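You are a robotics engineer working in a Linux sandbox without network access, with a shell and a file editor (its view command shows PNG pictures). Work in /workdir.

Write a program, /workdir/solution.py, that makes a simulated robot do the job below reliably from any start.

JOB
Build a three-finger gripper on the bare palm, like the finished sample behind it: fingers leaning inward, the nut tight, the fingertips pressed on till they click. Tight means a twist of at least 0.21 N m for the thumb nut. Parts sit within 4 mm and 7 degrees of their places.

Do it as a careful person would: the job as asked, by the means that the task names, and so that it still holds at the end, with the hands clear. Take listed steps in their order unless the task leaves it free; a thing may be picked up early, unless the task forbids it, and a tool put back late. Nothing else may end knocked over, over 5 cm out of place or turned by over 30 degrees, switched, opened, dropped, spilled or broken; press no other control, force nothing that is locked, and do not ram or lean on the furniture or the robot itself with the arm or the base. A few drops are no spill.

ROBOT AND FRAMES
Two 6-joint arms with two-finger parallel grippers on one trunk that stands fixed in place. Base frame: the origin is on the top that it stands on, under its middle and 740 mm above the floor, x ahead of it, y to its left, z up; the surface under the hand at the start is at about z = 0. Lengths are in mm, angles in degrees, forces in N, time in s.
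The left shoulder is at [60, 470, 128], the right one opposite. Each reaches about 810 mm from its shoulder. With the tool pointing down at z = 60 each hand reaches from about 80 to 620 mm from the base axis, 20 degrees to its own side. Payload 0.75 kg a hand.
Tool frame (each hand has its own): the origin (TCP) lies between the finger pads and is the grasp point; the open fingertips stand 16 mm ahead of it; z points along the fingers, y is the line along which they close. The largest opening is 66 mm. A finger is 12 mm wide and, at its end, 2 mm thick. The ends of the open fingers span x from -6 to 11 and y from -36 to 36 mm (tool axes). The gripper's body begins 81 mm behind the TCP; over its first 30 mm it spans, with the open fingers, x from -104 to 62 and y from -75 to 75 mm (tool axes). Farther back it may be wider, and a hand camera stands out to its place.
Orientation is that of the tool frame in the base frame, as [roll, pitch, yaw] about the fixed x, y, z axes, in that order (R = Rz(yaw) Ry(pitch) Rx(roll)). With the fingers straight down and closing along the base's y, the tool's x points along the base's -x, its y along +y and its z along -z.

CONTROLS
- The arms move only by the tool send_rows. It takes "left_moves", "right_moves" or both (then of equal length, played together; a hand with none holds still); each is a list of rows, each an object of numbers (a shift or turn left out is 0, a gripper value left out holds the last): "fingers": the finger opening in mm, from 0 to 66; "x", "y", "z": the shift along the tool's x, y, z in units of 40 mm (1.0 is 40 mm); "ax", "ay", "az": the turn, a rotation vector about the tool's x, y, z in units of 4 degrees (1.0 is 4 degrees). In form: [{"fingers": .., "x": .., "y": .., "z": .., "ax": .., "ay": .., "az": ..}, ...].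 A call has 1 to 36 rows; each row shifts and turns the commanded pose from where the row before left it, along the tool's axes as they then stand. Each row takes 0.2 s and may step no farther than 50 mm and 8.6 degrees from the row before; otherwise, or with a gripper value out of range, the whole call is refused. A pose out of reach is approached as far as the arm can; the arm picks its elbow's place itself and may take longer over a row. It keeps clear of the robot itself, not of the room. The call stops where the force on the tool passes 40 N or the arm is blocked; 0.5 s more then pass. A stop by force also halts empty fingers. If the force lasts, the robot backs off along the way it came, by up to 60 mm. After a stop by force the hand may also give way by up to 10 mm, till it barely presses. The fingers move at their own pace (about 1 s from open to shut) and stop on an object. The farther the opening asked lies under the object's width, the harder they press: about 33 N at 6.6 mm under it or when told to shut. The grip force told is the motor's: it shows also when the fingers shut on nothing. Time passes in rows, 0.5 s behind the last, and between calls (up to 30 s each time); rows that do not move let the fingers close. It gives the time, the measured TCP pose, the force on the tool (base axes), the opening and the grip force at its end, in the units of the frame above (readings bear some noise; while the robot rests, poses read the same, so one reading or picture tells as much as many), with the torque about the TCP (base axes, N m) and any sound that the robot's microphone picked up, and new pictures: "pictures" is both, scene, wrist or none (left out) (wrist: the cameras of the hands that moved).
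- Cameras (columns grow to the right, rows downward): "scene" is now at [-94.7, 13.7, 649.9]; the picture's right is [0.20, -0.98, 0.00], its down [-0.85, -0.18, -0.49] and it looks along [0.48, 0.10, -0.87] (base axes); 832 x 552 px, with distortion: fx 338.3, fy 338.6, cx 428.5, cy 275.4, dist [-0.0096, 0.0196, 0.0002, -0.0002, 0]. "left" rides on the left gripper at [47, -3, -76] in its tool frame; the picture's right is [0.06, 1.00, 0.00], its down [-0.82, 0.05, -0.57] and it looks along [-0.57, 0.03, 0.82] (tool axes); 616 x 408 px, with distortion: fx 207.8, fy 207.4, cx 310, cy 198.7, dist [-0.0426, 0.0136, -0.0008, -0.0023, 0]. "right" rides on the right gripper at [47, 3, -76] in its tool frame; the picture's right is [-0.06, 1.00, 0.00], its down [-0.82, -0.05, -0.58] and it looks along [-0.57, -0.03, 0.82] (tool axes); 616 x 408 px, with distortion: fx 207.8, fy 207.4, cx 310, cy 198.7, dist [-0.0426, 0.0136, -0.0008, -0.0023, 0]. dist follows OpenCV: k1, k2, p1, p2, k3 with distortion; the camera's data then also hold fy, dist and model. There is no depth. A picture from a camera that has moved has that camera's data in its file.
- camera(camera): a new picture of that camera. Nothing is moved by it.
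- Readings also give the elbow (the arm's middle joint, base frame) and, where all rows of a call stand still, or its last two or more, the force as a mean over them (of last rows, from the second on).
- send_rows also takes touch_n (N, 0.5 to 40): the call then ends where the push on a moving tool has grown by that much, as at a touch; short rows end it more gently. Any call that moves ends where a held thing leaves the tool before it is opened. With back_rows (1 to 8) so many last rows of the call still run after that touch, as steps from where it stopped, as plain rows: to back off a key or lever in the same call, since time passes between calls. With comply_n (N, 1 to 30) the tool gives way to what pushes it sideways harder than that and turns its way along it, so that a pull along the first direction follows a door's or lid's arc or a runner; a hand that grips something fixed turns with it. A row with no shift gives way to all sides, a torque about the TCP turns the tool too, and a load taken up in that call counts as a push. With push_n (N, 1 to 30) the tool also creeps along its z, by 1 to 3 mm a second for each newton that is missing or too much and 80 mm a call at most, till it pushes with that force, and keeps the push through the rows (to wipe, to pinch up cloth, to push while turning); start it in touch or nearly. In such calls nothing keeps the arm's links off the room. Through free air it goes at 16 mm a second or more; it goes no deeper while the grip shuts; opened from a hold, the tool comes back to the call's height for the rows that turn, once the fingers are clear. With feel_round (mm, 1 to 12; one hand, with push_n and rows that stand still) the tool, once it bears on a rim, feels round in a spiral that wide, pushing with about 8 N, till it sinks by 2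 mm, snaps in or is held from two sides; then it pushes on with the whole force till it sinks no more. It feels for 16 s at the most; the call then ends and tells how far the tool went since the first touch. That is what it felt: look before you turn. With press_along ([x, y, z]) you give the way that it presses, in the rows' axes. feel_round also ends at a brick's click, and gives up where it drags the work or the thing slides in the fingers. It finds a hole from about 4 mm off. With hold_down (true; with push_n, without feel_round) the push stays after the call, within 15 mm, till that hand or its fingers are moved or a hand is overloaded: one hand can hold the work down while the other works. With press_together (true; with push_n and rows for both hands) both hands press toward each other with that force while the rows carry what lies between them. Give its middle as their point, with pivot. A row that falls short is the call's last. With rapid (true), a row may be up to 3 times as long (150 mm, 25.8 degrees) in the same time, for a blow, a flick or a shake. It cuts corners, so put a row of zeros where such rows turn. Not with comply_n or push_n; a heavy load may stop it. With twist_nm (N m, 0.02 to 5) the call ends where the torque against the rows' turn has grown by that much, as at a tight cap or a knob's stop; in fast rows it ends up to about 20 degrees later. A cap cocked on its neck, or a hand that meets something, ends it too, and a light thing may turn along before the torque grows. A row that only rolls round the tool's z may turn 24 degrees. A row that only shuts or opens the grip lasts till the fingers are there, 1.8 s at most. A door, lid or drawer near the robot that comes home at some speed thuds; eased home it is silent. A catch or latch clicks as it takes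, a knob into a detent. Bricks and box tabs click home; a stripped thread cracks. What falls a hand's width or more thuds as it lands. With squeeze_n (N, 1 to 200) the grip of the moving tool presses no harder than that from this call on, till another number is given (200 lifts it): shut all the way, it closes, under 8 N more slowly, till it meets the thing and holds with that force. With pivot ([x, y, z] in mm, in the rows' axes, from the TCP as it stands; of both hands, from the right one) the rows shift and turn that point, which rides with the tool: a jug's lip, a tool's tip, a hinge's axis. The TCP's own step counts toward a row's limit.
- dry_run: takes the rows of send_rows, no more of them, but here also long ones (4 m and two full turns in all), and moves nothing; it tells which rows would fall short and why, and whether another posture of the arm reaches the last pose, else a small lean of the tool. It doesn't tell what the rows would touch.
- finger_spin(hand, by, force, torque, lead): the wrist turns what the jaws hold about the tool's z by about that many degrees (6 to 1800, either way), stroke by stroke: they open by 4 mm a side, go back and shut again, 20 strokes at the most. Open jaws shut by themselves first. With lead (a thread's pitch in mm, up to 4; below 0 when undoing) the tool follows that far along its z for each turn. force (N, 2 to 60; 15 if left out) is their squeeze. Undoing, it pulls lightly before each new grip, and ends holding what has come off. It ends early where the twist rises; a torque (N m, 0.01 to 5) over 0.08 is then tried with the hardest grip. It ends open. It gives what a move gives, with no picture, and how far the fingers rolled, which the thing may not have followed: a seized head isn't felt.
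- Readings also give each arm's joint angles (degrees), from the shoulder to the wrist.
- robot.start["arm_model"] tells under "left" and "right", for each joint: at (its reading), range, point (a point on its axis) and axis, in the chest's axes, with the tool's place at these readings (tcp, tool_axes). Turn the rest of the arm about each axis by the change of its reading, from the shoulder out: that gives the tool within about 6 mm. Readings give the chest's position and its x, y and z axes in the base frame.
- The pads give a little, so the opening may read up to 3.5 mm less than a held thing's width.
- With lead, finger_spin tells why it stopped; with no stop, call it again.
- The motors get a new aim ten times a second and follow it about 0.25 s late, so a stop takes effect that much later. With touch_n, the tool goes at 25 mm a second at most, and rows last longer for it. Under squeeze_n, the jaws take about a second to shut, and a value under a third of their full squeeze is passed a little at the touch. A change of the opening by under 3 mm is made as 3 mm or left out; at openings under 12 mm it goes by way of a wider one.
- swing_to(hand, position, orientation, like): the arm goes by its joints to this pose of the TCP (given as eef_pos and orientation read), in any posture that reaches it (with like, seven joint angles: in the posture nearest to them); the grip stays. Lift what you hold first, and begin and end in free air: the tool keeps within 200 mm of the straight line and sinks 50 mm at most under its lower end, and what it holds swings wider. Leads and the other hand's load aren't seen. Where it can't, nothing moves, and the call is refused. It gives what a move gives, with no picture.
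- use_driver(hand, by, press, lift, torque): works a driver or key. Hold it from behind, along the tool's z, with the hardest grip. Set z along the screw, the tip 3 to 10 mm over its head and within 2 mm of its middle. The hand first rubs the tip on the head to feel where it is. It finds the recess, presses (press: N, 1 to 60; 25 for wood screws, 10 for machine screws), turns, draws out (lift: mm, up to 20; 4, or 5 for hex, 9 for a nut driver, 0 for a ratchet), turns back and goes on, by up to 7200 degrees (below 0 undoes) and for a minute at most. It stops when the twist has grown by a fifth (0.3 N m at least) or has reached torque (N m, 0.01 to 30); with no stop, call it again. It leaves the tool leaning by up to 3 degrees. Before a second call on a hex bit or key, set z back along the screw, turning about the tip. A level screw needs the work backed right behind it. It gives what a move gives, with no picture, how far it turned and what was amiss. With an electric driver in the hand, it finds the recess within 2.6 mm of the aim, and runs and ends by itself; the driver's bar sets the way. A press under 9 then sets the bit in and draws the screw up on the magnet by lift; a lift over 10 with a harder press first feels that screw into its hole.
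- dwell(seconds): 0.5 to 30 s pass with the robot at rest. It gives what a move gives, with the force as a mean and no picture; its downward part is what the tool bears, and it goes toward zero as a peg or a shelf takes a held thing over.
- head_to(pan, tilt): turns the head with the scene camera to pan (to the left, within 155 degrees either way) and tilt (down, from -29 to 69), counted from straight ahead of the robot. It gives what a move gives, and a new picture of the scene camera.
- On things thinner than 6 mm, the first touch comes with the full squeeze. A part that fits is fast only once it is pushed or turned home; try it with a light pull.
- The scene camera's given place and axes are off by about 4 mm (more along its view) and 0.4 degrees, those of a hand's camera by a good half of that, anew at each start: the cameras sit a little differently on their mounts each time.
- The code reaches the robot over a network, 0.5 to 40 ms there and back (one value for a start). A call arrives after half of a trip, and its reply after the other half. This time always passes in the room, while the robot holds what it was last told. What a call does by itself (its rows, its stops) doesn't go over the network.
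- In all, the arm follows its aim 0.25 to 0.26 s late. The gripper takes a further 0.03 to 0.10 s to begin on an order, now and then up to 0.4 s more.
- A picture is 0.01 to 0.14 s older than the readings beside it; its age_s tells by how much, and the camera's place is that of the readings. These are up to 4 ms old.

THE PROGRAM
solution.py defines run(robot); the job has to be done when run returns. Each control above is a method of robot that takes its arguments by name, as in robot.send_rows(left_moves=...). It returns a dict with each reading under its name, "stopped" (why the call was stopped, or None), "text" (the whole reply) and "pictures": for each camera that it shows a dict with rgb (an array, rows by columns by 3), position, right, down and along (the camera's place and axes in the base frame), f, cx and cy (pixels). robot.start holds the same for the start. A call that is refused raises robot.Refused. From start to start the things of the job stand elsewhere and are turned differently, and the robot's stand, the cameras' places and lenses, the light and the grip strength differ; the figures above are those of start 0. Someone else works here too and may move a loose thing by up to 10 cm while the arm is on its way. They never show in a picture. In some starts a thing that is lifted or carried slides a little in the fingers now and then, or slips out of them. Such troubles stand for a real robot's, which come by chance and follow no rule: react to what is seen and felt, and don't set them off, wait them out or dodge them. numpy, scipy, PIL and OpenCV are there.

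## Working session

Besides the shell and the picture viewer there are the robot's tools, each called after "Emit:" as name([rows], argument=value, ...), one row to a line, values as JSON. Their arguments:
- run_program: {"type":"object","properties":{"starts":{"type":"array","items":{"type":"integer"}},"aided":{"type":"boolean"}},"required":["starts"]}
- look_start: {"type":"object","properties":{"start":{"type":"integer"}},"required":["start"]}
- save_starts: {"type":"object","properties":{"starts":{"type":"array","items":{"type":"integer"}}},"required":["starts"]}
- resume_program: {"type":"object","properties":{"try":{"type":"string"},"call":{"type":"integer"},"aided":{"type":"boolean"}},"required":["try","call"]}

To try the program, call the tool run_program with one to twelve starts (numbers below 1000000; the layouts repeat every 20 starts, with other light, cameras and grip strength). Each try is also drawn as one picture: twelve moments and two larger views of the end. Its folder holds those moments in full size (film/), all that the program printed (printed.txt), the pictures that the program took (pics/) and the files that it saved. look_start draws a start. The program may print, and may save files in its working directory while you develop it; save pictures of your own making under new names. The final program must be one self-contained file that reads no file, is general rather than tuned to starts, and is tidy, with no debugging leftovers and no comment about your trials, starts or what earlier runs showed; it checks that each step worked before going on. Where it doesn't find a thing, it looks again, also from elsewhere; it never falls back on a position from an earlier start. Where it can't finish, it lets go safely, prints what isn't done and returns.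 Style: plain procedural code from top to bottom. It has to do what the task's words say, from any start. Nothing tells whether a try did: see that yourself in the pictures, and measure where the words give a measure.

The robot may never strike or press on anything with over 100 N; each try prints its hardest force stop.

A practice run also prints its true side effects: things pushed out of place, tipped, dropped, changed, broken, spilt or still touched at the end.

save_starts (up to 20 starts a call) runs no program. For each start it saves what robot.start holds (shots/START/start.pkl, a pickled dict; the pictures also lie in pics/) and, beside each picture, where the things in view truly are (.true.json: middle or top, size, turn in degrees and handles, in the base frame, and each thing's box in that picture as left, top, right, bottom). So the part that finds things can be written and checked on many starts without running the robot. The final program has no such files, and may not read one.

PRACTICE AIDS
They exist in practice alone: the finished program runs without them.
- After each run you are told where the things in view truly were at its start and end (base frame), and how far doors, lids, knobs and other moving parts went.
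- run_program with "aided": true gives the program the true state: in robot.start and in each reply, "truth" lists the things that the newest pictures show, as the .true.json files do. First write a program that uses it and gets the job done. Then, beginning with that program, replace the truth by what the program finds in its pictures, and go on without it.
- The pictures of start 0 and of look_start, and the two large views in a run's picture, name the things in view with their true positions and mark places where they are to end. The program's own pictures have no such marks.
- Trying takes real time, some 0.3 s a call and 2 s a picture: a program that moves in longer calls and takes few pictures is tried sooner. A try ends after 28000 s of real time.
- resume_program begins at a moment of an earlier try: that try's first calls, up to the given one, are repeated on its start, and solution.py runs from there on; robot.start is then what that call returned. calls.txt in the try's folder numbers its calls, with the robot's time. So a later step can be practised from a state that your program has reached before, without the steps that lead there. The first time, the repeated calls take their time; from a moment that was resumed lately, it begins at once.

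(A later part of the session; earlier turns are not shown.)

Emit:
run_program(starts=[207,208,209,210,211,212,213,214,215,216])

```text
start 207: the program ran to its end; ended at 1404 s after 813 calls; force stops 0; side effects: none; picture: runs/036_start207/film.png
truly, at the start (base frame, mm): gripper palm middle [159.0, 70.0, 48.0], turned -92.0 degrees; clamp plate middle [258.0, -69.0, 11.0], turned 177.0 degrees; knuckle middle [155.0, 206.0, 19.0], turned -42.0 degrees; gripper finger middle [280.0, -178.0, 55.0], turned -73.0 degrees; knuckle middle [86.0, -64.0, 19.0], turned -140.0 degrees; gripper finger middle [296.0, -231.0, 55.0], turned -73.0 degrees; knuckle middle [20.0, 108.0, 19.0], turned -56.0 degrees; gripper finger middle [312.0, -283.0, 55.0], turned -73.0 degrees; thumb nut middle [311.0, 275.0, 8.0], turned -27.0 degrees; rubber fingertip middle [96.0, -172.0, 14.0], turned -90.0 degrees; rubber fingertip middle [194.0, -201.0, 14.0], turned 102.0 degrees; rubber fingertip middle [175.0, -284.0, 14.0], turned -106.0 degrees; finger holder middle [297.0, -234.0, 12.0], turned -73.0 degrees
truly, at the end (base frame, mm): gripper palm middle [158.0, 72.0, 48.0], turned -93.0 degrees; clamp plate middle [158.0, 71.0, 69.0], turned 173.0 degrees; knuckle middle [199.0, 69.0, 65.0], turned -3.0 degrees; gripper finger middle [203.0, 69.0, 115.0], turned -4.0 degrees; knuckle middle [140.0, 108.0, 65.0], turned 117.0 degrees; gripper finger middle [138.0, 112.0, 115.0], turned 116.0 degrees; knuckle middle [136.0, 38.0, 65.0], turned -123.0 degrees; gripper finger middle [134.0, 34.0, 115.0], turned -124.0 degrees; thumb nut middle [158.0, 72.0, 87.0], turned 8.0 degrees; rubber fingertip middle [142.0, 105.0, 168.0], turned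 -142.0 degrees; rubber fingertip middle [195.0, 70.0, 168.0], turned 53.0 degrees; rubber fingertip middle [139.0, 41.0, 168.0], turned -170.0 degrees; safety goggles middle [490.0, -540.0, 37.0], turned -77.0 degrees; calculator middle [490.0, 540.0, 10.0], turned -91.0 degrees; finger holder middle [297.0, -235.0, 12.0], turned -73.0 degrees
Trouble: test drop of the knuckle
Trouble: test drop of the nut
Trouble: the nut does not sit in its seat
Trouble: test drop of the finger
Trouble: test drop of the tip
The gripper is built.

start 208: the program crashed; ended at 1711 s after 1250 calls; force stops 0; side effects: grip nut is still touched; picture: runs/036_start208/film.png
truly, at the start (base frame, mm): gripper palm middle [260.0, 52.0, 48.0], turned 80.0 degrees; clamp plate middle [298.0, 186.0, 11.0], turned -4.0 degrees; knuckle middle [193.0, 181.0, 19.0], turned 75.0 degrees; gripper finger middle [422.0, -73.0, 55.0], turned -87.0 degrees; knuckle middle [237.0, -83.0, 19.0], turned -100.0 degrees; gripper finger middle [424.0, -128.0, 55.0], turned -87.0 degrees; knuckle middle [215.0, 330.0, 19.0], turned -88.0 degrees; gripper finger middle [427.0, -182.0, 55.0], turned -87.0 degrees; thumb nut middle [281.0, 322.0, 8.0], turned -98.0 degrees; rubber fingertip middle [269.0, -161.0, 14.0], turned -110.0 degrees; rubber fingertip middle [322.0, -198.0, 14.0], turned -56.0 degrees; rubber fingertip middle [112.0, -166.0, 14.0], turned -81.0 degrees; finger holder middle [424.0, -131.0, 12.0], turned -87.0 degrees
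truly, at the end (base frame, mm): gripper palm middle [259.0, 54.0, 48.0], turned 78.0 degrees; clamp plate middle [259.0, 54.0, 69.0], turned -20.0 degrees; knuckle middle [286.0, 85.0, 65.0], turned 48.0 degrees; gripper finger middle [422.0, -73.0, 55.0], turned -87.0 degrees; knuckle middle [220.0, 63.0, 65.0], turned 168.0 degrees; gripper finger middle [424.0, -128.0, 55.0], turned -87.0 degrees; knuckle middle [272.0, 16.0, 65.0], turned -72.0 degrees; gripper finger middle [427.0, -182.0, 55.0], turned -87.0 degrees; thumb nut middle [259.0, 55.0, 88.0], turned 60.0 degrees; rubber fingertip middle [269.0, -161.0, 14.0], turned -110.0 degrees; rubber fingertip middle [322.0, -198.0, 14.0], turned -56.0 degrees; rubber fingertip middle [112.0, -166.0, 14.0], turned -81.0 degrees; finger holder middle [424.0, -131.0, 12.0], turned -87.0 degrees; safety goggles middle [590.0, -540.0, 37.0], turned -77.0 degrees
Trouble: test drop of the knuckle
Trouble: test drop of the nut
Trouble: no grasp brings the nut to its place
Trouble: no grasp brings the nut to its place
Trouble: the nut does not get tight
Trouble: the nut does not get tight
watchdog

start 209: the program ran to its end; ended at 792 s after 547 calls; force stops 0; side effects: none; picture: runs/036_start209/film.png
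truly, at the start (base frame, mm): gripper palm middle [262.0, -126.0, 48.0], turned -122.0 degrees; clamp plate middle [154.0, 42.0, 11.0], turned 28.0 degrees; knuckle middle [281.0, 72.0, 19.0], turned -24.0 degrees; gripper finger middle [303.0, -279.0, 55.0], turned -78.0 degrees; knuckle middle [134.0, 166.0, 19.0], turned -142.0 degrees; gripper finger middle [315.0, -333.0, 55.0], turned -78.0 degrees; knuckle middle [341.0, 223.0, 19.0], turned -121.0 degrees; gripper finger middle [326.0, -387.0, 55.0], turned -78.0 degrees; thumb nut middle [323.0, 165.0, 8.0], turned -8.0 degrees; rubber fingertip middle [119.0, -144.0, 14.0], turned 158.0 degrees; rubber fingertip middle [220.0, -324.0, 14.0], turned -76.0 degrees; rubber fingertip middle [137.0, -284.0, 14.0], turned -85.0 degrees; finger holder middle [315.0, -336.0, 12.0], turned -78.0 degrees
truly, at the end (base frame, mm): gripper palm middle [261.0, -130.0, 48.0], turned -123.0 degrees; clamp plate middle [261.0, -130.0, 69.0], turned 12.0 degrees; knuckle middle [295.0, -151.0, 65.0], turned -33.0 degrees; gripper finger middle [220.0, -149.0, 115.0], turned -153.0 degrees; knuckle middle [224.0, -148.0, 65.0], turned -153.0 degrees; gripper finger middle [299.0, -154.0, 115.0], turned -34.0 degrees; knuckle middle [263.0, -90.0, 65.0], turned 87.0 degrees; gripper finger middle [263.0, -85.0, 115.0], turned 87.0 degrees; thumb nut middle [261.0, -130.0, 87.0], turned 5.0 degrees; rubber fingertip middle [263.0, -94.0, 168.0], turned 171.0 degrees; rubber fingertip middle [292.0, -149.0, 168.0], turned -64.0 degrees; rubber fingertip middle [228.0, -146.0, 168.0], turned -118.0 degrees; finger holder middle [315.0, -337.0, 12.0], turned -78.0 degrees; safety goggles middle [590.0, -640.0, 37.0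], turned -77.0 degrees; calculator middle [590.0, 440.0, 10.0], turned -91.0 degrees
Trouble: test drop of the finger
The gripper is built.

start 210: the program ran to its end; ended at 887 s after 561 calls; force stops 0; side effects: none; picture: runs/036_start210/film.png
truly, at the start (base frame, mm): gripper palm middle [279.0, -46.0, 48.0], turned -45.0 degrees; clamp plate middle [229.0, 285.0, 11.0], turned 29.0 degrees; knuckle middle [404.0, -186.0, 19.0], turned 82.0 degrees; gripper finger middle [347.0, -291.0, 55.0], turned -89.0 degrees; knuckle middle [445.0, 59.0, 19.0], turned -100.0 degrees; gripper finger middle [348.0, -346.0, 55.0], turned -89.0 degrees; knuckle middle [283.0, 124.0, 19.0], turned 26.0 degrees; gripper finger middle [348.0, -401.0, 55.0], turned -89.0 degrees; thumb nut middle [452.0, 240.0, 8.0], turned 39.0 degrees; rubber fingertip middle [206.0, -264.0, 14.0], turned 174.0 degrees; rubber fingertip middle [147.0, -322.0, 14.0], turned -43.0 degrees; rubber fingertip middle [269.0, -314.0, 14.0], turned -151.0 degrees; finger holder middle [348.0, -350.0, 12.0], turned -89.0 degrees
truly, at the end (base frame, mm): gripper palm middle [279.0, -49.0, 48.0], turned -48.0 degrees; clamp plate middle [279.0, -49.0, 69.0], turned 9.0 degrees; knuckle middle [241.0, -36.0, 65.0], turned 162.0 degrees; gripper finger middle [237.0, -35.0, 115.0], turned 162.0 degrees; knuckle middle [288.0, -88.0, 65.0], turned -78.0 degrees; gripper finger middle [289.0, -92.0, 115.0], turned -78.0 degrees; knuckle middle [309.0, -22.0, 65.0], turned 42.0 degrees; gripper finger middle [312.0, -19.0, 115.0], turned 43.0 degrees; thumb nut middle [279.0, -49.0, 87.0], turned -4.0 degrees; rubber fingertip middle [245.0, -37.0, 168.0],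 turned 180.0 degrees; rubber fingertip middle [306.0, -24.0, 168.0], turned -166.0 degrees; rubber fingertip middle [287.0, -84.0, 168.0], turned -152.0 degrees; finger holder middle [347.0, -351.0, 12.0], turned -89.0 degrees; safety goggles middle [640.0, -640.0, 37.0], turned -77.0 degrees
Trouble: test drop of the plate
Trouble: test drop of the finger
Trouble: test drop of the tip
The gripper is built.

start 211: the program ran to its end; ended at 988 s after 607 calls; force stops 0; side effects: none; picture: runs/036_start211/film.png
truly, at the start (base frame, mm): gripper palm middle [342.0, -79.0, 48.0], turned -110.0 degrees; clamp plate middle [190.0, -24.0, 11.0], turned 31.0 degrees; knuckle middle [465.0, 77.0, 19.0], turned 17.0 degrees; gripper finger middle [365.0, -244.0, 55.0], turned -101.0 degrees; knuckle middle [187.0, 133.0, 19.0], turned 57.0 degrees; gripper finger middle [354.0, -298.0, 55.0], turned -101.0 degrees; knuckle middle [372.0, 176.0, 19.0], turned 145.0 degrees; gripper finger middle [343.0, -352.0, 55.0], turned -101.0 degrees; thumb nut middle [248.0, 94.0, 8.0], turned 92.0 degrees; rubber fingertip middle [192.0, -237.0, 14.0], turned -66.0 degrees; rubber fingertip middle [144.0, -217.0, 14.0], turned -58.0 degrees; rubber fingertip middle [231.0, -357.0, 14.0], turned -79.0 degrees; finger holder middle [353.0, -302.0, 12.0], turned -101.0 degrees
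truly, at the end (base frame, mm): gripper palm middle [342.0, -79.0, 48.0], turned -110.0 degrees; clamp plate middle [341.0, -79.0, 69.0], turned -30.0 degrees; knuckle middle [380.0, -93.0, 65.0], turned -20.0 degrees; gripper finger middle [384.0, -95.0, 115.0], turned -19.0 degrees; knuckle middle [311.0, -105.0, 65.0], turned -140.0 degrees; gripper finger middle [307.0, -108.0, 115.0], turned -140.0 degrees; knuckle middle [335.0, -39.0, 65.0], turned 100.0 degrees; gripper finger middle [335.0, -35.0, 115.0], turned 101.0 degrees; thumb nut middle [342.0, -79.0, 87.0], turned 51.0 degrees; rubber fingertip middle [313.0, -103.0, 168.0], turned -88.0 degrees; rubber fingertip middle [336.0, -43.0, 168.0], turned -169.0 degrees; rubber fingertip middle [376.0, -92.0, 168.0], turned -55.0 degrees; finger holder middle [352.0, -302.0, 12.0], turned -101.0 degrees; safety goggles middle [640.0, -590.0, 37.0], turned -77.0 degrees; calculator middle [640.0, 490.0, 10.0], turned -91.0 degrees
Trouble: row 1 steps farther than a row can; nothing moved
Trouble: the right arm falls short of its aim
Trouble: test drop of the plate
Trouble: test drop of the finger
The gripper is built.

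start 212: the program ran to its end; ended at 1024 s after 618 calls; force stops 0; side effects: none; picture: runs/036_start212/film.png
truly, at the start (base frame, mm): gripper palm middle [275.0, -131.0, 48.0], turned -61.0 degrees; clamp plate middle [143.0, 47.0, 11.0], turned 1.0 degrees; knuckle middle [82.0, 150.0, 19.0], turned -108.0 degrees; gripper finger middle [398.0, -298.0, 55.0], turned -112.0 degrees; knuckle middle [398.0, 172.0, 19.0], turned 24.0 degrees; gripper finger middle [377.0, -349.0, 55.0], turned -112.0 degrees; knuckle middle [333.0, -3.0, 19.0], turned 171.0 degrees; gripper finger middle [357.0, -400.0, 55.0], turned -112.0 degrees; thumb nut middle [304.0, 261.0, 8.0], turned 90.0 degrees; rubber fingertip middle [261.0, -277.0, 14.0], turned -64.0 degrees; rubber fingertip middle [140.0, -272.0, 14.0], turned -116.0 degrees; rubber fingertip middle [180.0, -335.0, 14.0], turned -78.0 degrees; calculator middle [590.0, 440.0, 10.0], turned -91.0 degrees; finger holder middle [376.0, -353.0, 12.0], turned -112.0 degrees
truly, at the end (base frame, mm): gripper palm middle [273.0, -133.0, 48.0], turned -60.0 degrees; clamp plate middle [273.0, -133.0, 69.0], turned -14.0 degrees; knuckle middle [273.0, -173.0, 65.0], turned -90.0 degrees; gripper finger middle [273.0, -178.0, 115.0], turned -91.0 degrees; knuckle middle [308.0, -113.0, 65.0], turned 30.0 degrees; gripper finger middle [313.0, -111.0, 115.0], turned 30.0 degrees; knuckle middle [238.0, -113.0, 65.0], turned 150.0 degrees; gripper finger middle [235.0, -110.0, 115.0], turned 151.0 degrees; thumb nut middle [273.0, -133.0, 87.0], turned -63.0 degrees; rubber fingertip middle [242.0, -114.0, 168.0], turned -50.0 degrees; rubber fingertip middle [273.0, -169.0, 168.0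], turned 105.0 degrees; rubber fingertip middle [305.0, -115.0, 168.0], turned -93.0 degrees; finger holder middle [375.0, -353.0, 12.0], turned -112.0 degrees; safety goggles middle [590.0, -640.0, 37.0], turned -77.0 degrees; calculator middle [590.0, 440.0, 10.0], turned -91.0 degrees
Trouble: the palm is not where it was seen
Trouble: test drop of the nut
Trouble: test drop of the finger
Trouble: test drop of the tip
The gripper is built.

start 213: the program ran to its end; ended at 767 s after 546 calls; force stops 0; side effects: none; picture: runs/036_start213/film.png
truly, at the start (base frame, mm): gripper palm middle [362.0, -106.0, 48.0], turned 160.0 degrees; clamp plate middle [49.0, 162.0, 11.0], turned 72.0 degrees; knuckle middle [184.0, -120.0, 19.0], turned -140.0 degrees; gripper finger middle [315.0, -247.0, 55.0], turned -73.0 degrees; knuckle middle [295.0, 117.0, 19.0], turned 112.0 degrees; gripper finger middle [331.0, -300.0, 55.0], turned -73.0 degrees; knuckle middle [170.0, 188.0, 19.0], turned 14.0 degrees; gripper finger middle [348.0, -352.0, 55.0], turned -73.0 degrees; thumb nut middle [371.0, 186.0, 8.0], turned -89.0 degrees; rubber fingertip middle [233.0, -227.0, 14.0], turned -77.0 degrees; rubber fingertip middle [127.0, -293.0, 14.0], turned -89.0 degrees; rubber fingertip middle [232.0, -290.0, 14.0], turned 0.0 degrees; finger holder middle [332.0, -303.0, 12.0], turned -73.0 degrees; calculator middle [590.0, 440.0, 10.0], turned -91.0 degrees
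truly, at the end (base frame, mm): gripper palm middle [360.0, -108.0, 48.0], turned 161.0 degrees; clamp plate middle [360.0, -108.0, 69.0], turned 36.0 degrees; knuckle middle [347.0, -146.0, 65.0], turned -110.0 degrees; gripper finger middle [346.0, -150.0, 115.0], turned -109.0 degrees; knuckle middle [334.0, -77.0, 65.0], turned 131.0 degrees; gripper finger middle [331.0, -73.0, 115.0], turned 131.0 degrees; knuckle middle [400.0, -100.0, 65.0], turned 11.0 degrees; gripper finger middle [404.0, -99.0, 115.0], turned 10.0 degrees; thumb nut middle [360.0, -108.0, 87.0], turned 158.0 degrees; rubber fingertip middle [336.0, -80.0, 168.0], turned -81.0 degrees; rubber fingertip middle [396.0, -100.0, 168.0], turned -153.0 degrees; rubber fingertip middle [349.0, -142.0, 168.0], turned 26.0 degrees; finger holder middle [331.0, -304.0, 12.0], turned -73.0 degrees; safety goggles middle [590.0, -640.0, 37.0], turned -77.0 degrees; calculator middle [590.0, 440.0, 10.0], turned -91.0 degrees
Trouble: test drop of the knuckle
The gripper is built.

start 214: the program ran to its end; ended at 1282 s after 779 calls; force stops 1, the hardest at 46 N; side effects: none; picture: runs/036_start214/film.png
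truly, at the start (base frame, mm): gripper palm middle [293.0, 17.0, 48.0], turned -66.0 degrees; clamp plate middle [253.0, 284.0, 11.0], turned -88.0 degrees; knuckle middle [1.0, 185.0, 19.0], turned -78.0 degrees; gripper finger middle [320.0, -153.0, 55.0], turned -88.0 degrees; knuckle middle [355.0, 431.0, 19.0], turned -145.0 degrees; gripper finger middle [323.0, -208.0, 55.0], turned -88.0 degrees; knuckle middle [167.0, 34.0, 19.0], turned -100.0 degrees; gripper finger middle [325.0, -263.0, 55.0], turned -88.0 degrees; thumb nut middle [347.0, 226.0, 8.0], turned -86.0 degrees; rubber fingertip middle [201.0, -104.0, 14.0], turned -95.0 degrees; rubber fingertip middle [248.0, -172.0, 14.0], turned -21.0 degrees; rubber fingertip middle [108.0, -151.0, 14.0], turned -152.0 degrees; finger holder middle [323.0, -212.0, 12.0], turned -88.0 degrees
truly, at the end (base frame, mm): gripper palm middle [287.0, 25.0, 48.0], turned -75.0 degrees; clamp plate middle [287.0, 24.0, 69.0], turned -118.0 degrees; knuckle middle [326.0, 35.0, 65.0], turned 16.0 degrees; gripper finger middle [276.0, -19.0, 115.0], turned -104.0 degrees; knuckle middle [259.0, 53.0, 65.0], turned 136.0 degrees; gripper finger middle [331.0, 37.0, 115.0], turned 16.0 degrees; knuckle middle [277.0, -14.0, 65.0], turned -105.0 degrees; gripper finger middle [256.0, 56.0, 115.0], turned 136.0 degrees; thumb nut middle [287.0, 25.0, 87.0], turned -153.0 degrees; rubber fingertip middle [323.0, 34.0, 168.0], turned -66.0 degrees; rubber fingertip middle [262.0, 50.0, 168.0], turned -21.0 degrees; rubber fingertip middle [278.0, -10.0, 168.0], turned -108.0 degrees; safety goggles middle [590.0, -490.0, 37.0], turned -77.0 degrees; finger holder middle [321.0, -215.0, 12.0], turned -88.0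 degrees; calculator middle [590.0, 590.0, 10.0], turned -91.0 degrees
Trouble: test drop of the nut
Trouble: the finger does not go in
Trouble: test drop of the finger
Trouble: the finger does not sit in its seat
Trouble: the right hand does not get to the tip
Trouble: the right hand does not get to the tip
Trouble: the right arm stopped in row 1 (right hand): the force on the tool passed its limit at 46 N (the readings are from after the stop); the commanded pose is now the measured one
The gripper is built.

start 215: the program crashed; ended at 1557 s after 1250 calls; force stops 0; side effects: grip knuckle is still touched; picture: runs/036_start215/film.png
truly, at the start (base frame, mm): gripper palm middle [296.0, -32.0, 48.0], turned 37.0 degrees; clamp plate middle [62.0, 98.0, 11.0], turned -130.0 degrees; knuckle middle [245.0, 304.0, 19.0], turned 127.0 degrees; gripper finger middle [347.0, -202.0, 55.0], turned -52.0 degrees; knuckle middle [144.0, 96.0, 19.0], turned -16.0 degrees; gripper finger middle [381.0, -245.0, 55.0], turned -52.0 degrees; knuckle middle [302.0, 297.0, 19.0], turned 72.0 degrees; gripper finger middle [415.0, -289.0, 55.0], turned -52.0 degrees; thumb nut middle [283.0, 204.0, 8.0], turned 62.0 degrees; rubber fingertip middle [123.0, -78.0, 14.0], turned -82.0 degrees; rubber fingertip middle [274.0, -176.0, 14.0], turned -84.0 degrees; rubber fingertip middle [182.0, -204.0, 14.0], turned 95.0 degrees; finger holder middle [383.0, -248.0, 12.0], turned -52.0 degrees
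truly, at the end (base frame, mm): gripper palm middle [296.0, -32.0, 48.0], turned 36.0 degrees; clamp plate middle [62.0, 98.0, 11.0], turned -130.0 degrees; knuckle middle [275.0, -82.0, 83.0], turned 66.0 degrees; gripper finger middle [347.0, -202.0, 55.0], turned -52.0 degrees; knuckle middle [336.0, -27.0, 65.0], turned 6.0 degrees; gripper finger middle [381.0, -245.0, 55.0], turned -52.0 degrees; knuckle middle [272.0, 0.0, 65.0], turned 126.0 degrees; gripper finger middle [415.0, -289.0, 55.0], turned -52.0 degrees; thumb nut middle [283.0, 204.0, 8.0], turned 62.0 degrees; rubber fingertip middle [123.0, -78.0, 14.0], turned -82.0 degrees; rubber fingertip middle [274.0, -176.0, 14.0], turned -84.0 degrees; rubber fingertip middle [182.0, -204.0, 14.0], turned 95.0 degrees; finger holder middle [383.0, -248.0, 12.0], turned -52.0 degrees; calculator middle [590.0, 540.0, 10.0], turned -91.0 degrees
Trouble: test drop of the knuckle
Trouble: the knuckle does not go in
Trouble: the knuckle does not go in
Trouble: the knuckle does not go in
Trouble: the knuckle does not go in
Trouble: the knuckle does not go in
Trouble: the knuckle does not go in
Trouble: the knuckle does not go in
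Trouble: the knuckle does not go in
Trouble: the knuckle does not go in
Trouble: the knuckle does not go in
watchdog

start 216: the program ran to its end; ended at 1694 s after 820 calls; force stops 0; side effects: grip nut on the floor; picture: runs/036_start216/film.png
truly, at the start (base frame, mm): gripper palm middle [333.0, -5.0, 48.0], turned -103.0 degrees; clamp plate middle [438.0, 190.0, 11.0], turned 42.0 degrees; knuckle middle [430.0, 287.0, 19.0], turned -157.0 degrees; gripper finger middle [391.0, -148.0, 55.0], turned -62.0 degrees; knuckle middle [497.0, 362.0, 19.0], turned 39.0 degrees; gripper finger middle [417.0, -196.0, 55.0], turned -62.0 degrees; knuckle middle [321.0, 258.0, 19.0], turned -164.0 degrees; gripper finger middle [443.0, -245.0, 55.0], turned -62.0 degrees; thumb nut middle [261.0, 151.0, 8.0], turned 144.0 degrees; rubber fingertip middle [222.0, -161.0, 14.0], turned -55.0 degrees; rubber fingertip middle [303.0, -190.0, 14.0], turned -61.0 degrees; rubber fingertip middle [225.0, -280.0, 14.0], turned -112.0 degrees; finger holder middle [419.0, -199.0, 12.0], turned -62.0 degrees
truly, at the end (base frame, mm): gripper palm middle [332.0, -4.0, 48.0], turned -102.0 degrees; clamp plate middle [332.0, -4.0, 69.0], turned 15.0 degrees; knuckle middle [319.0, 35.0, 65.0], turned 108.0 degrees; gripper finger middle [391.0, -148.0, 55.0], turned -62.0 degrees; knuckle middle [371.0, -13.0, 65.0], turned -12.0 degrees; gripper finger middle [417.0, -196.0, 55.0], turned -62.0 degrees; knuckle middle [305.0, -33.0, 65.0], turned -132.0 degrees; gripper finger middle [443.0, -245.0, 55.0], turned -62.0 degrees; rubber fingertip middle [222.0, -161.0, 14.0], turned -55.0 degrees; rubber fingertip middle [303.0, -190.0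, 14.0], turned -61.0 degrees; rubber fingertip middle [225.0, -280.0, 14.0], turned -112.0 degrees; safety goggles middle [640.0, -540.0, 37.0], turned -77.0 degrees; finger holder middle [419.0, -199.0, 12.0], turned -62.0 degrees
Trouble: the left arm stopped in row 5 (left hand): the held thing left the tool; the commanded pose is now the measured one
Trouble: test drop of the knuckle
Trouble: test drop of the nut
Trouble: no loose nut is in sight
Trouble: no loose nut is in sight
Trouble: no loose nut is in sight
Trouble: no loose nut is in sight
Trouble: the nut is not where it was seen
Trouble: no loose nut is in sight
Trouble: no loose nut is in sight
Trouble: no loose nut is in sight
Trouble: no loose nut is in sight
Trouble: no loose nut is in sight
Trouble: the nut is not where it was seen
Trouble: no loose nut is in sight
Trouble: no loose nut is in sight
Trouble: no loose nut is in sight
Trouble: no loose nut is in sight
Trouble: no loose nut is in sight
Trouble: the nut is not where it was seen
Trouble: no loose nut is in sight
Not done: nut (0 of 1 done), finger (0 of 3 done), tip (0 of 3 done)
```

```bash
cd /workdir && ls src dev runs | head -100 && wc -l src/*
```

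```text
dev:
cal1.pkl
cal1.py
cal2.py
core.py
core.sh
ed.py
fitgeo.py
g_fi.py
g_fi2.py
g_jaw.py
g_kn.py
g_palm.py
g_rd.py
geo.py
keep
kin.py
lib.py
mk.sh
mkx.py
mont.py
mounts.pkl
pic.py
plot.py
rel.py
runs
show.sh
sum.py
t1.py
t118.py
t_base.py
t_cal.py
t_close.py
t_flip.py
t_flip2.py
t_handflip.py
t_hole.py
t_k.py
t_lean.py
t_m.py
t_m2.py
t_ng.py
t_ng2.py
t_plan.py
t_probe.py
t_probe2.py
t_probe3.py
t_probe4.py
t_rests.py
t_s.py
t_scene.py
t_sends.py
t_tipfit.py
t_tipgrip.py
t_tips.py
t_yaw.py
x_all.py
x_bias.py
x_cal.py
x_cap.py
x_cock.py
x_common.py
x_drop.py
x_feel.py
x_ident.py
x_kn.py
x_nut.py
x_nut2.py
x_probe.py
x_servo.py
x_trace.py
xhead.py

runs:
002_start6
003_start0
004_start0
005_start6
006_start14
006_start3
006_start4
007_start12
008_start12
008_start3
009_start3
010_start15
010_start19
010_start3
011_start0
011_start4
011_start8
012_start8
013_start8
014_start8
015_start14
015_start17
015_start2
016_start0
016_start14
016_start17
   70 src/a_base.py
  153 src/b_shapes.py
  185 src/c_arm.py
  251 src/d_vision.py
  183 src/e_search.py
  104 src/f_paths.py
  203 src/g_look.py
   33 src/g_seats.py
  173 src/h_grasps.py
  217 src/i_handle.py
  340 src/j_mount.py
  173 src/k_job.py
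 2085 total
```

```bash
cd /workdir && cat src/a_base* src/c_arm*
```

```text
"""Builds the three-finger gripper on the bare palm: knuckles, clamp plate, nut, fingers, tips.

Lengths are in mm, angles in degrees, forces in N. A pose is a 4 x 4 matrix, in the base frame
unless its name says otherwise. A part's frame has its origin at the middle of its foot, z up and,
once it is mounted, x pointing away from the palm's stud.
"""
import contextlib
import itertools
from types import SimpleNamespace as Record

import cv2
import numpy as np
from numpy.linalg import inv, norm
from scipy.optimize import least_squares, lsq_linear
from scipy.spatial import ConvexHull
from scipy.spatial.transform import Rotation


class Trouble(Exception):
    """A step did not work; the message says what was seen or felt."""


# ---------------------------------------------------------------- poses

UP = np.array([0.0, 0.0, 1.0])


def shift(x=0.0, y=0.0, z=0.0):
    pose = np.eye(4)
    pose[:3, 3] = x, y, z
    return pose


def turn(axis, degrees):
    i, j = {"x": (1, 2), "y": (2, 0), "z": (0, 1)}[axis]
    pose = np.eye(4)
    pose[i, i] = pose[j, j] = np.cos(np.radians(degrees))
    pose[j, i] = np.sin(np.radians(degrees))
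    pose[i, j] = -pose[j, i]
    return pose


def from_step(step):
    """The pose given by a shift and a rotation vector."""
    pose = shift(*step[:3])
    pose[:3, :3] = cv2.Rodrigues(np.radians(np.asarray(step[3:], float)))[0]
    return pose


def to_step(pose):
    return np.r_[pose[:3, 3], Rotation.from_matrix(pose[:3, :3]).as_rotvec(degrees=True)]


def place(pose, points):
    return np.asarray(points, float) @ pose[:3, :3].T + pose[:3, 3]


def angle_between(a, b):
    return np.degrees(np.arccos(np.clip(np.dot(a, b) / (norm(a) * norm(b)), -1, 1)))


def heading(vector):
    return np.degrees(np.arctan2(vector[1], vector[0]))


def levelled(pose):
    """The nearest pose that stands upright on the table."""
    return shift(*pose[:2, 3]) @ turn("z", heading(pose[:2, 0]))


# ---------------------------------------------------------------- arms

# Width of the band in which a joint's friction holds it against its motor, shoulder to wrist.
STICKY = np.array([0.3, 2.0, 0.7, 0.1, 0.3, 0.4])
# A joint that trails its command by more than this is held back, and the rest of the lag is given up.
MOST_LAG = 5.0
DOWN = turn("y", 180)


def make_arm(robot, side):
    start = robot.start
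    model = start["arm_model"][side]
    points = np.array(model["point"], float)
    shoulder, elbow, wrist = points[1], points[3], points[5]
    arm = Record(robot=robot, side=side, bias=np.zeros(6), slack=np.zeros(6), clicked=False,
                 held=None, grip=None, grasp=None, mishaps=0, failed=[],
                 shoulder=np.array(start["chest position"]) + shoulder @ np.array(start["chest axes"]),
                 lengths=(norm(elbow - shoulder), norm(wrist - elbow), norm(model["tcp"] - wrist)))
    take_readings(arm, start)
    arm.aim = arm.read
    real = [0, 1, 3, 4, 5, 6]
    zero = (arm.q - np.array(model["at"])[real]) * [0, 1, 1, 0, 1, 0]
    arm.low, arm.high = np.array(model["range"], float)[real].T + zero
    arm.low[[2, 4]] = 12, 12
    arm.mount = arm.nominal_mount = inv(arm.read) @ camera_pose(start["pictures"][side])
    return arm


def links(arm, q):
    """Elbow, wrist and tool pose at the joint angles q."""
    elbow = shift(*arm.shoulder) @ turn("z", q[0]) @ turn("y", q[1]) @ shift(z=arm.lengths[0])
    wrist = elbow @ turn("y", q[2]) @ shift(z=arm.lengths[1])
    tool = wrist @ turn("z", q[3]) @ turn("y", q[4]) @ turn("z", q[5]) @ shift(z=arm.lengths[2])
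    return elbow[:3, 3], wrist[:3, 3], tool


def joints(arm, tool):
    """Joint angles, elbow up, for a tool pose; the elbow is straight where that is too far off."""
    upper, fore, hand = arm.lengths
    reach = tool[:3, 3] - hand * tool[:3, 2] - arm.shoulder
    bend = np.arccos(np.clip((reach @ reach - upper ** 2 - fore ** 2) / (2 * upper * fore), -1, 1))
    lean = np.arctan2(norm(reach[:2]), reach[2]) - np.arctan2(fore * np.sin(bend), upper + fore * np.cos(bend))
    rest = (turn("z", heading(reach)) @ turn("y", np.degrees(lean + bend))).T @ tool
    pitch = np.arccos(np.clip(rest[2, 2], -1, 1))
    return np.r_[heading(reach), np.degrees([lean, bend]), heading(rest[:2, 2]), np.degrees(pitch),
                 heading((-rest[2, 0], rest[2, 1]))]


def room_in_joints(arm, tool):
    """How far the nearest joint is from its end at that tool pose."""
    q = joints(arm, tool)
    return min((q - arm.low).min(), (arm.high - q).min())


def tool_pose(arm):
    """Where the tool truly is: the readings, corrected by the joints' calibration."""
    return links(arm, arm.q + arm.bias)[2]


def take_readings(arm, reply):
    arm.read = shift(*reply[arm.side + "_eef_pos"])
    arm.read[:3, :3] = Rotation.from_euler("xyz", reply[arm.side + "_orientation"], degrees=True).as_matrix()
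    arm.q = joints(arm, arm.read)
    arm.opening = reply[arm.side + "_opening"]
    arm.force = np.array(reply[arm.side + "_contact_force"])
    arm.twist = -np.array(reply[arm.side + "_moment"]) @ arm.read[:3, 2]
    arm.clicked = arm.clicked or any(sound in str(reply.get("heard")) for sound in ("snap", "click"))


def fell_short(reply):
    return "out of reach" in reply["text"]


def play(arm, rows, **options):
    reply = arm.robot.send_rows(**{arm.side + "_moves": rows}, **options)
    take_readings(arm, reply)
    if reply["stopped"] or fell_short(reply):
        arm.aim, arm.slack = arm.read, np.zeros(6)
    if reply["stopped"]:
        raise Trouble(f"the {arm.side} arm {reply['stopped']}")
    return reply


def row_to(arm, aim):
    """The row that takes the command to this pose."""
    step, arm.aim = to_step(inv(arm.aim) @ aim) / [40, 40, 40, 4, 4, 4], aim
    return {name: value for name, value in zip(("x", "y", "z", "ax", "ay", "az"), step.tolist()) if abs(value) > 1e-9}


def send(arm, aims):
    """Commands the tool through these poses, one a row."""
    for first in range(0, len(aims), 36):
        before, aimed = arm.q, joints(arm, arm.aim)
        if fell_short(play(arm, [row_to(arm, aim) for aim in aims[first:first + 36]])):
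            raise Trouble(f"the {arm.side} arm falls short of its aim")
        arm.slack = np.clip(arm.slack + joints(arm, arm.aim) - aimed - (arm.q - before), -STICKY / 2, STICKY / 2)


def move_joints(arm, goals, pace=30.0):
    """Moves through these true joint angles, taking up the friction where a joint turns back."""
    aimed, slack, aims = joints(arm, arm.aim), arm.slack, []
    q = aimed + arm.bias - np.clip(aimed - arm.q, -MOST_LAG, MOST_LAG)
    for goal in goals:
        change = goal - q
        wanted = slack + (np.sign(change) * STICKY / 2 - slack) * np.clip(abs(change) / (0.05 + 0.06 * STICKY), 0, 1) ** 2
        aimed = aimed + wanted - slack
        path = [links(arm, aimed + change * t)[2] for t in np.linspace(0, 1, 9)]
        steps = abs(np.array([to_step(inv(a) @ b) for a, b in zip(path, path[1:])]))
        count = int(8 * max(norm(steps[:, :3], axis=1).max() / pace, norm(steps[:, 3:], axis=1).max() / 5.5)) + 1
        aims += [links(arm, aimed + change * (i + 1) / count)[2] for i in range(count)]
        aimed, q, slack = aimed + change, goal, wanted
    send(arm, aims)


def move_straight(arm, goal, pace=15.0):
    now = tool_pose(arm)
    step = to_step(inv(now) @ goal)
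    count = int(norm(step[:3]) / 25) + 1
    move_joints(arm, [joints(arm, now @ from_step(step * (i + 1) / count)) for i in range(count)], pace)


def joint_rates(arm, point):
    """How a point of the tool (given in its frame) shifts and the tool turns, per degree of each joint."""
    now, rates = tool_pose(arm), []
    for step in 0.01 * np.eye(6):
        then = links(arm, arm.q + arm.bias + step)[2]
        rates.append(np.r_[place(then, point) - place(now, point), to_step(then @ inv(now))[3:]] * 100)
    return np.array(rates).T


def miss_of(arm, goal, point):
    now = tool_pose(arm)
    return np.r_[place(goal, point) - place(now, point), to_step(goal @ inv(now))[3:]]


def nudge(arm, goal, point):
    """A small move toward the goal, as exact as can be for the point's level place.

    A joint that turns back stops at an uncertain angle, so it does that only where the others can't make up for it.
    """
    weights = np.array([4, 4, 1.2, 2, 2, 2.5])
    rates, miss = joint_rates(arm, point) * weights[:, None], miss_of(arm, goal, point) * weights
    best = None
    for back in itertools.product((False, True), repeat=3):
        free = np.r_[back, True, True, True]
        low, high = np.where(free | (arm.slack < 0), -np.inf, 0), np.where(free | (arm.slack >= 0), np.inf, 0)
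        solution = lsq_linear(rates, miss, (low, high), "bvls")
        cost = 2 * solution.cost + np.dot(back, (3, 14, 10))
        if best is None or cost < best.cost:
            best = Record(cost=cost, change=solution.x)
    move_joints(arm, [arm.q + arm.bias + best.change], 8)


def settle(arm, goal, point=(0, 0, 0), across=1.0, along=2.0, tries=5):
    """Brings the tool to the goal, its point to within the given level and upright distances."""
    if norm(miss_of(arm, goal, point)) > 14:
        move_straight(arm, goal)
    for _ in range(tries):
        miss = miss_of(arm, goal, point)
        if norm(miss[:2]) < across and abs(miss[2]) < along and norm(miss[3:]) < 1.5 + across / 2:
            break
        nudge(arm, goal, point)


def set_jaws(arm, opening):
    play(arm, [{"fingers": float(min(opening, 66))}])


def shift_command(arm, change):
    """Changes what the joints are told while their friction, or the work, keeps them where they are."""
    aimed, count = joints(arm, arm.aim), int(abs(change).sum() / 3) + 1
    send(arm, [links(arm, aimed + change * (i + 1) / count)[2] for i in range(count)])
    arm.slack = np.zeros(6)


def roll(arm, degrees):
    """Turns the wrist's last joint alone, and rests for a steady reading."""
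    count = int(abs(degrees) / 23) + 1
    send(arm, [arm.aim @ turn("z", degrees * min(1, (number + 1) / count)) for number in range(count + 2)])


def camera_pose(picture):
    pose = shift(*picture["position"])
    pose[:3, :3] = Rotation.from_matrix(np.c_[picture["right"], picture["down"], picture["along"]]).as_matrix()
    return pose
```

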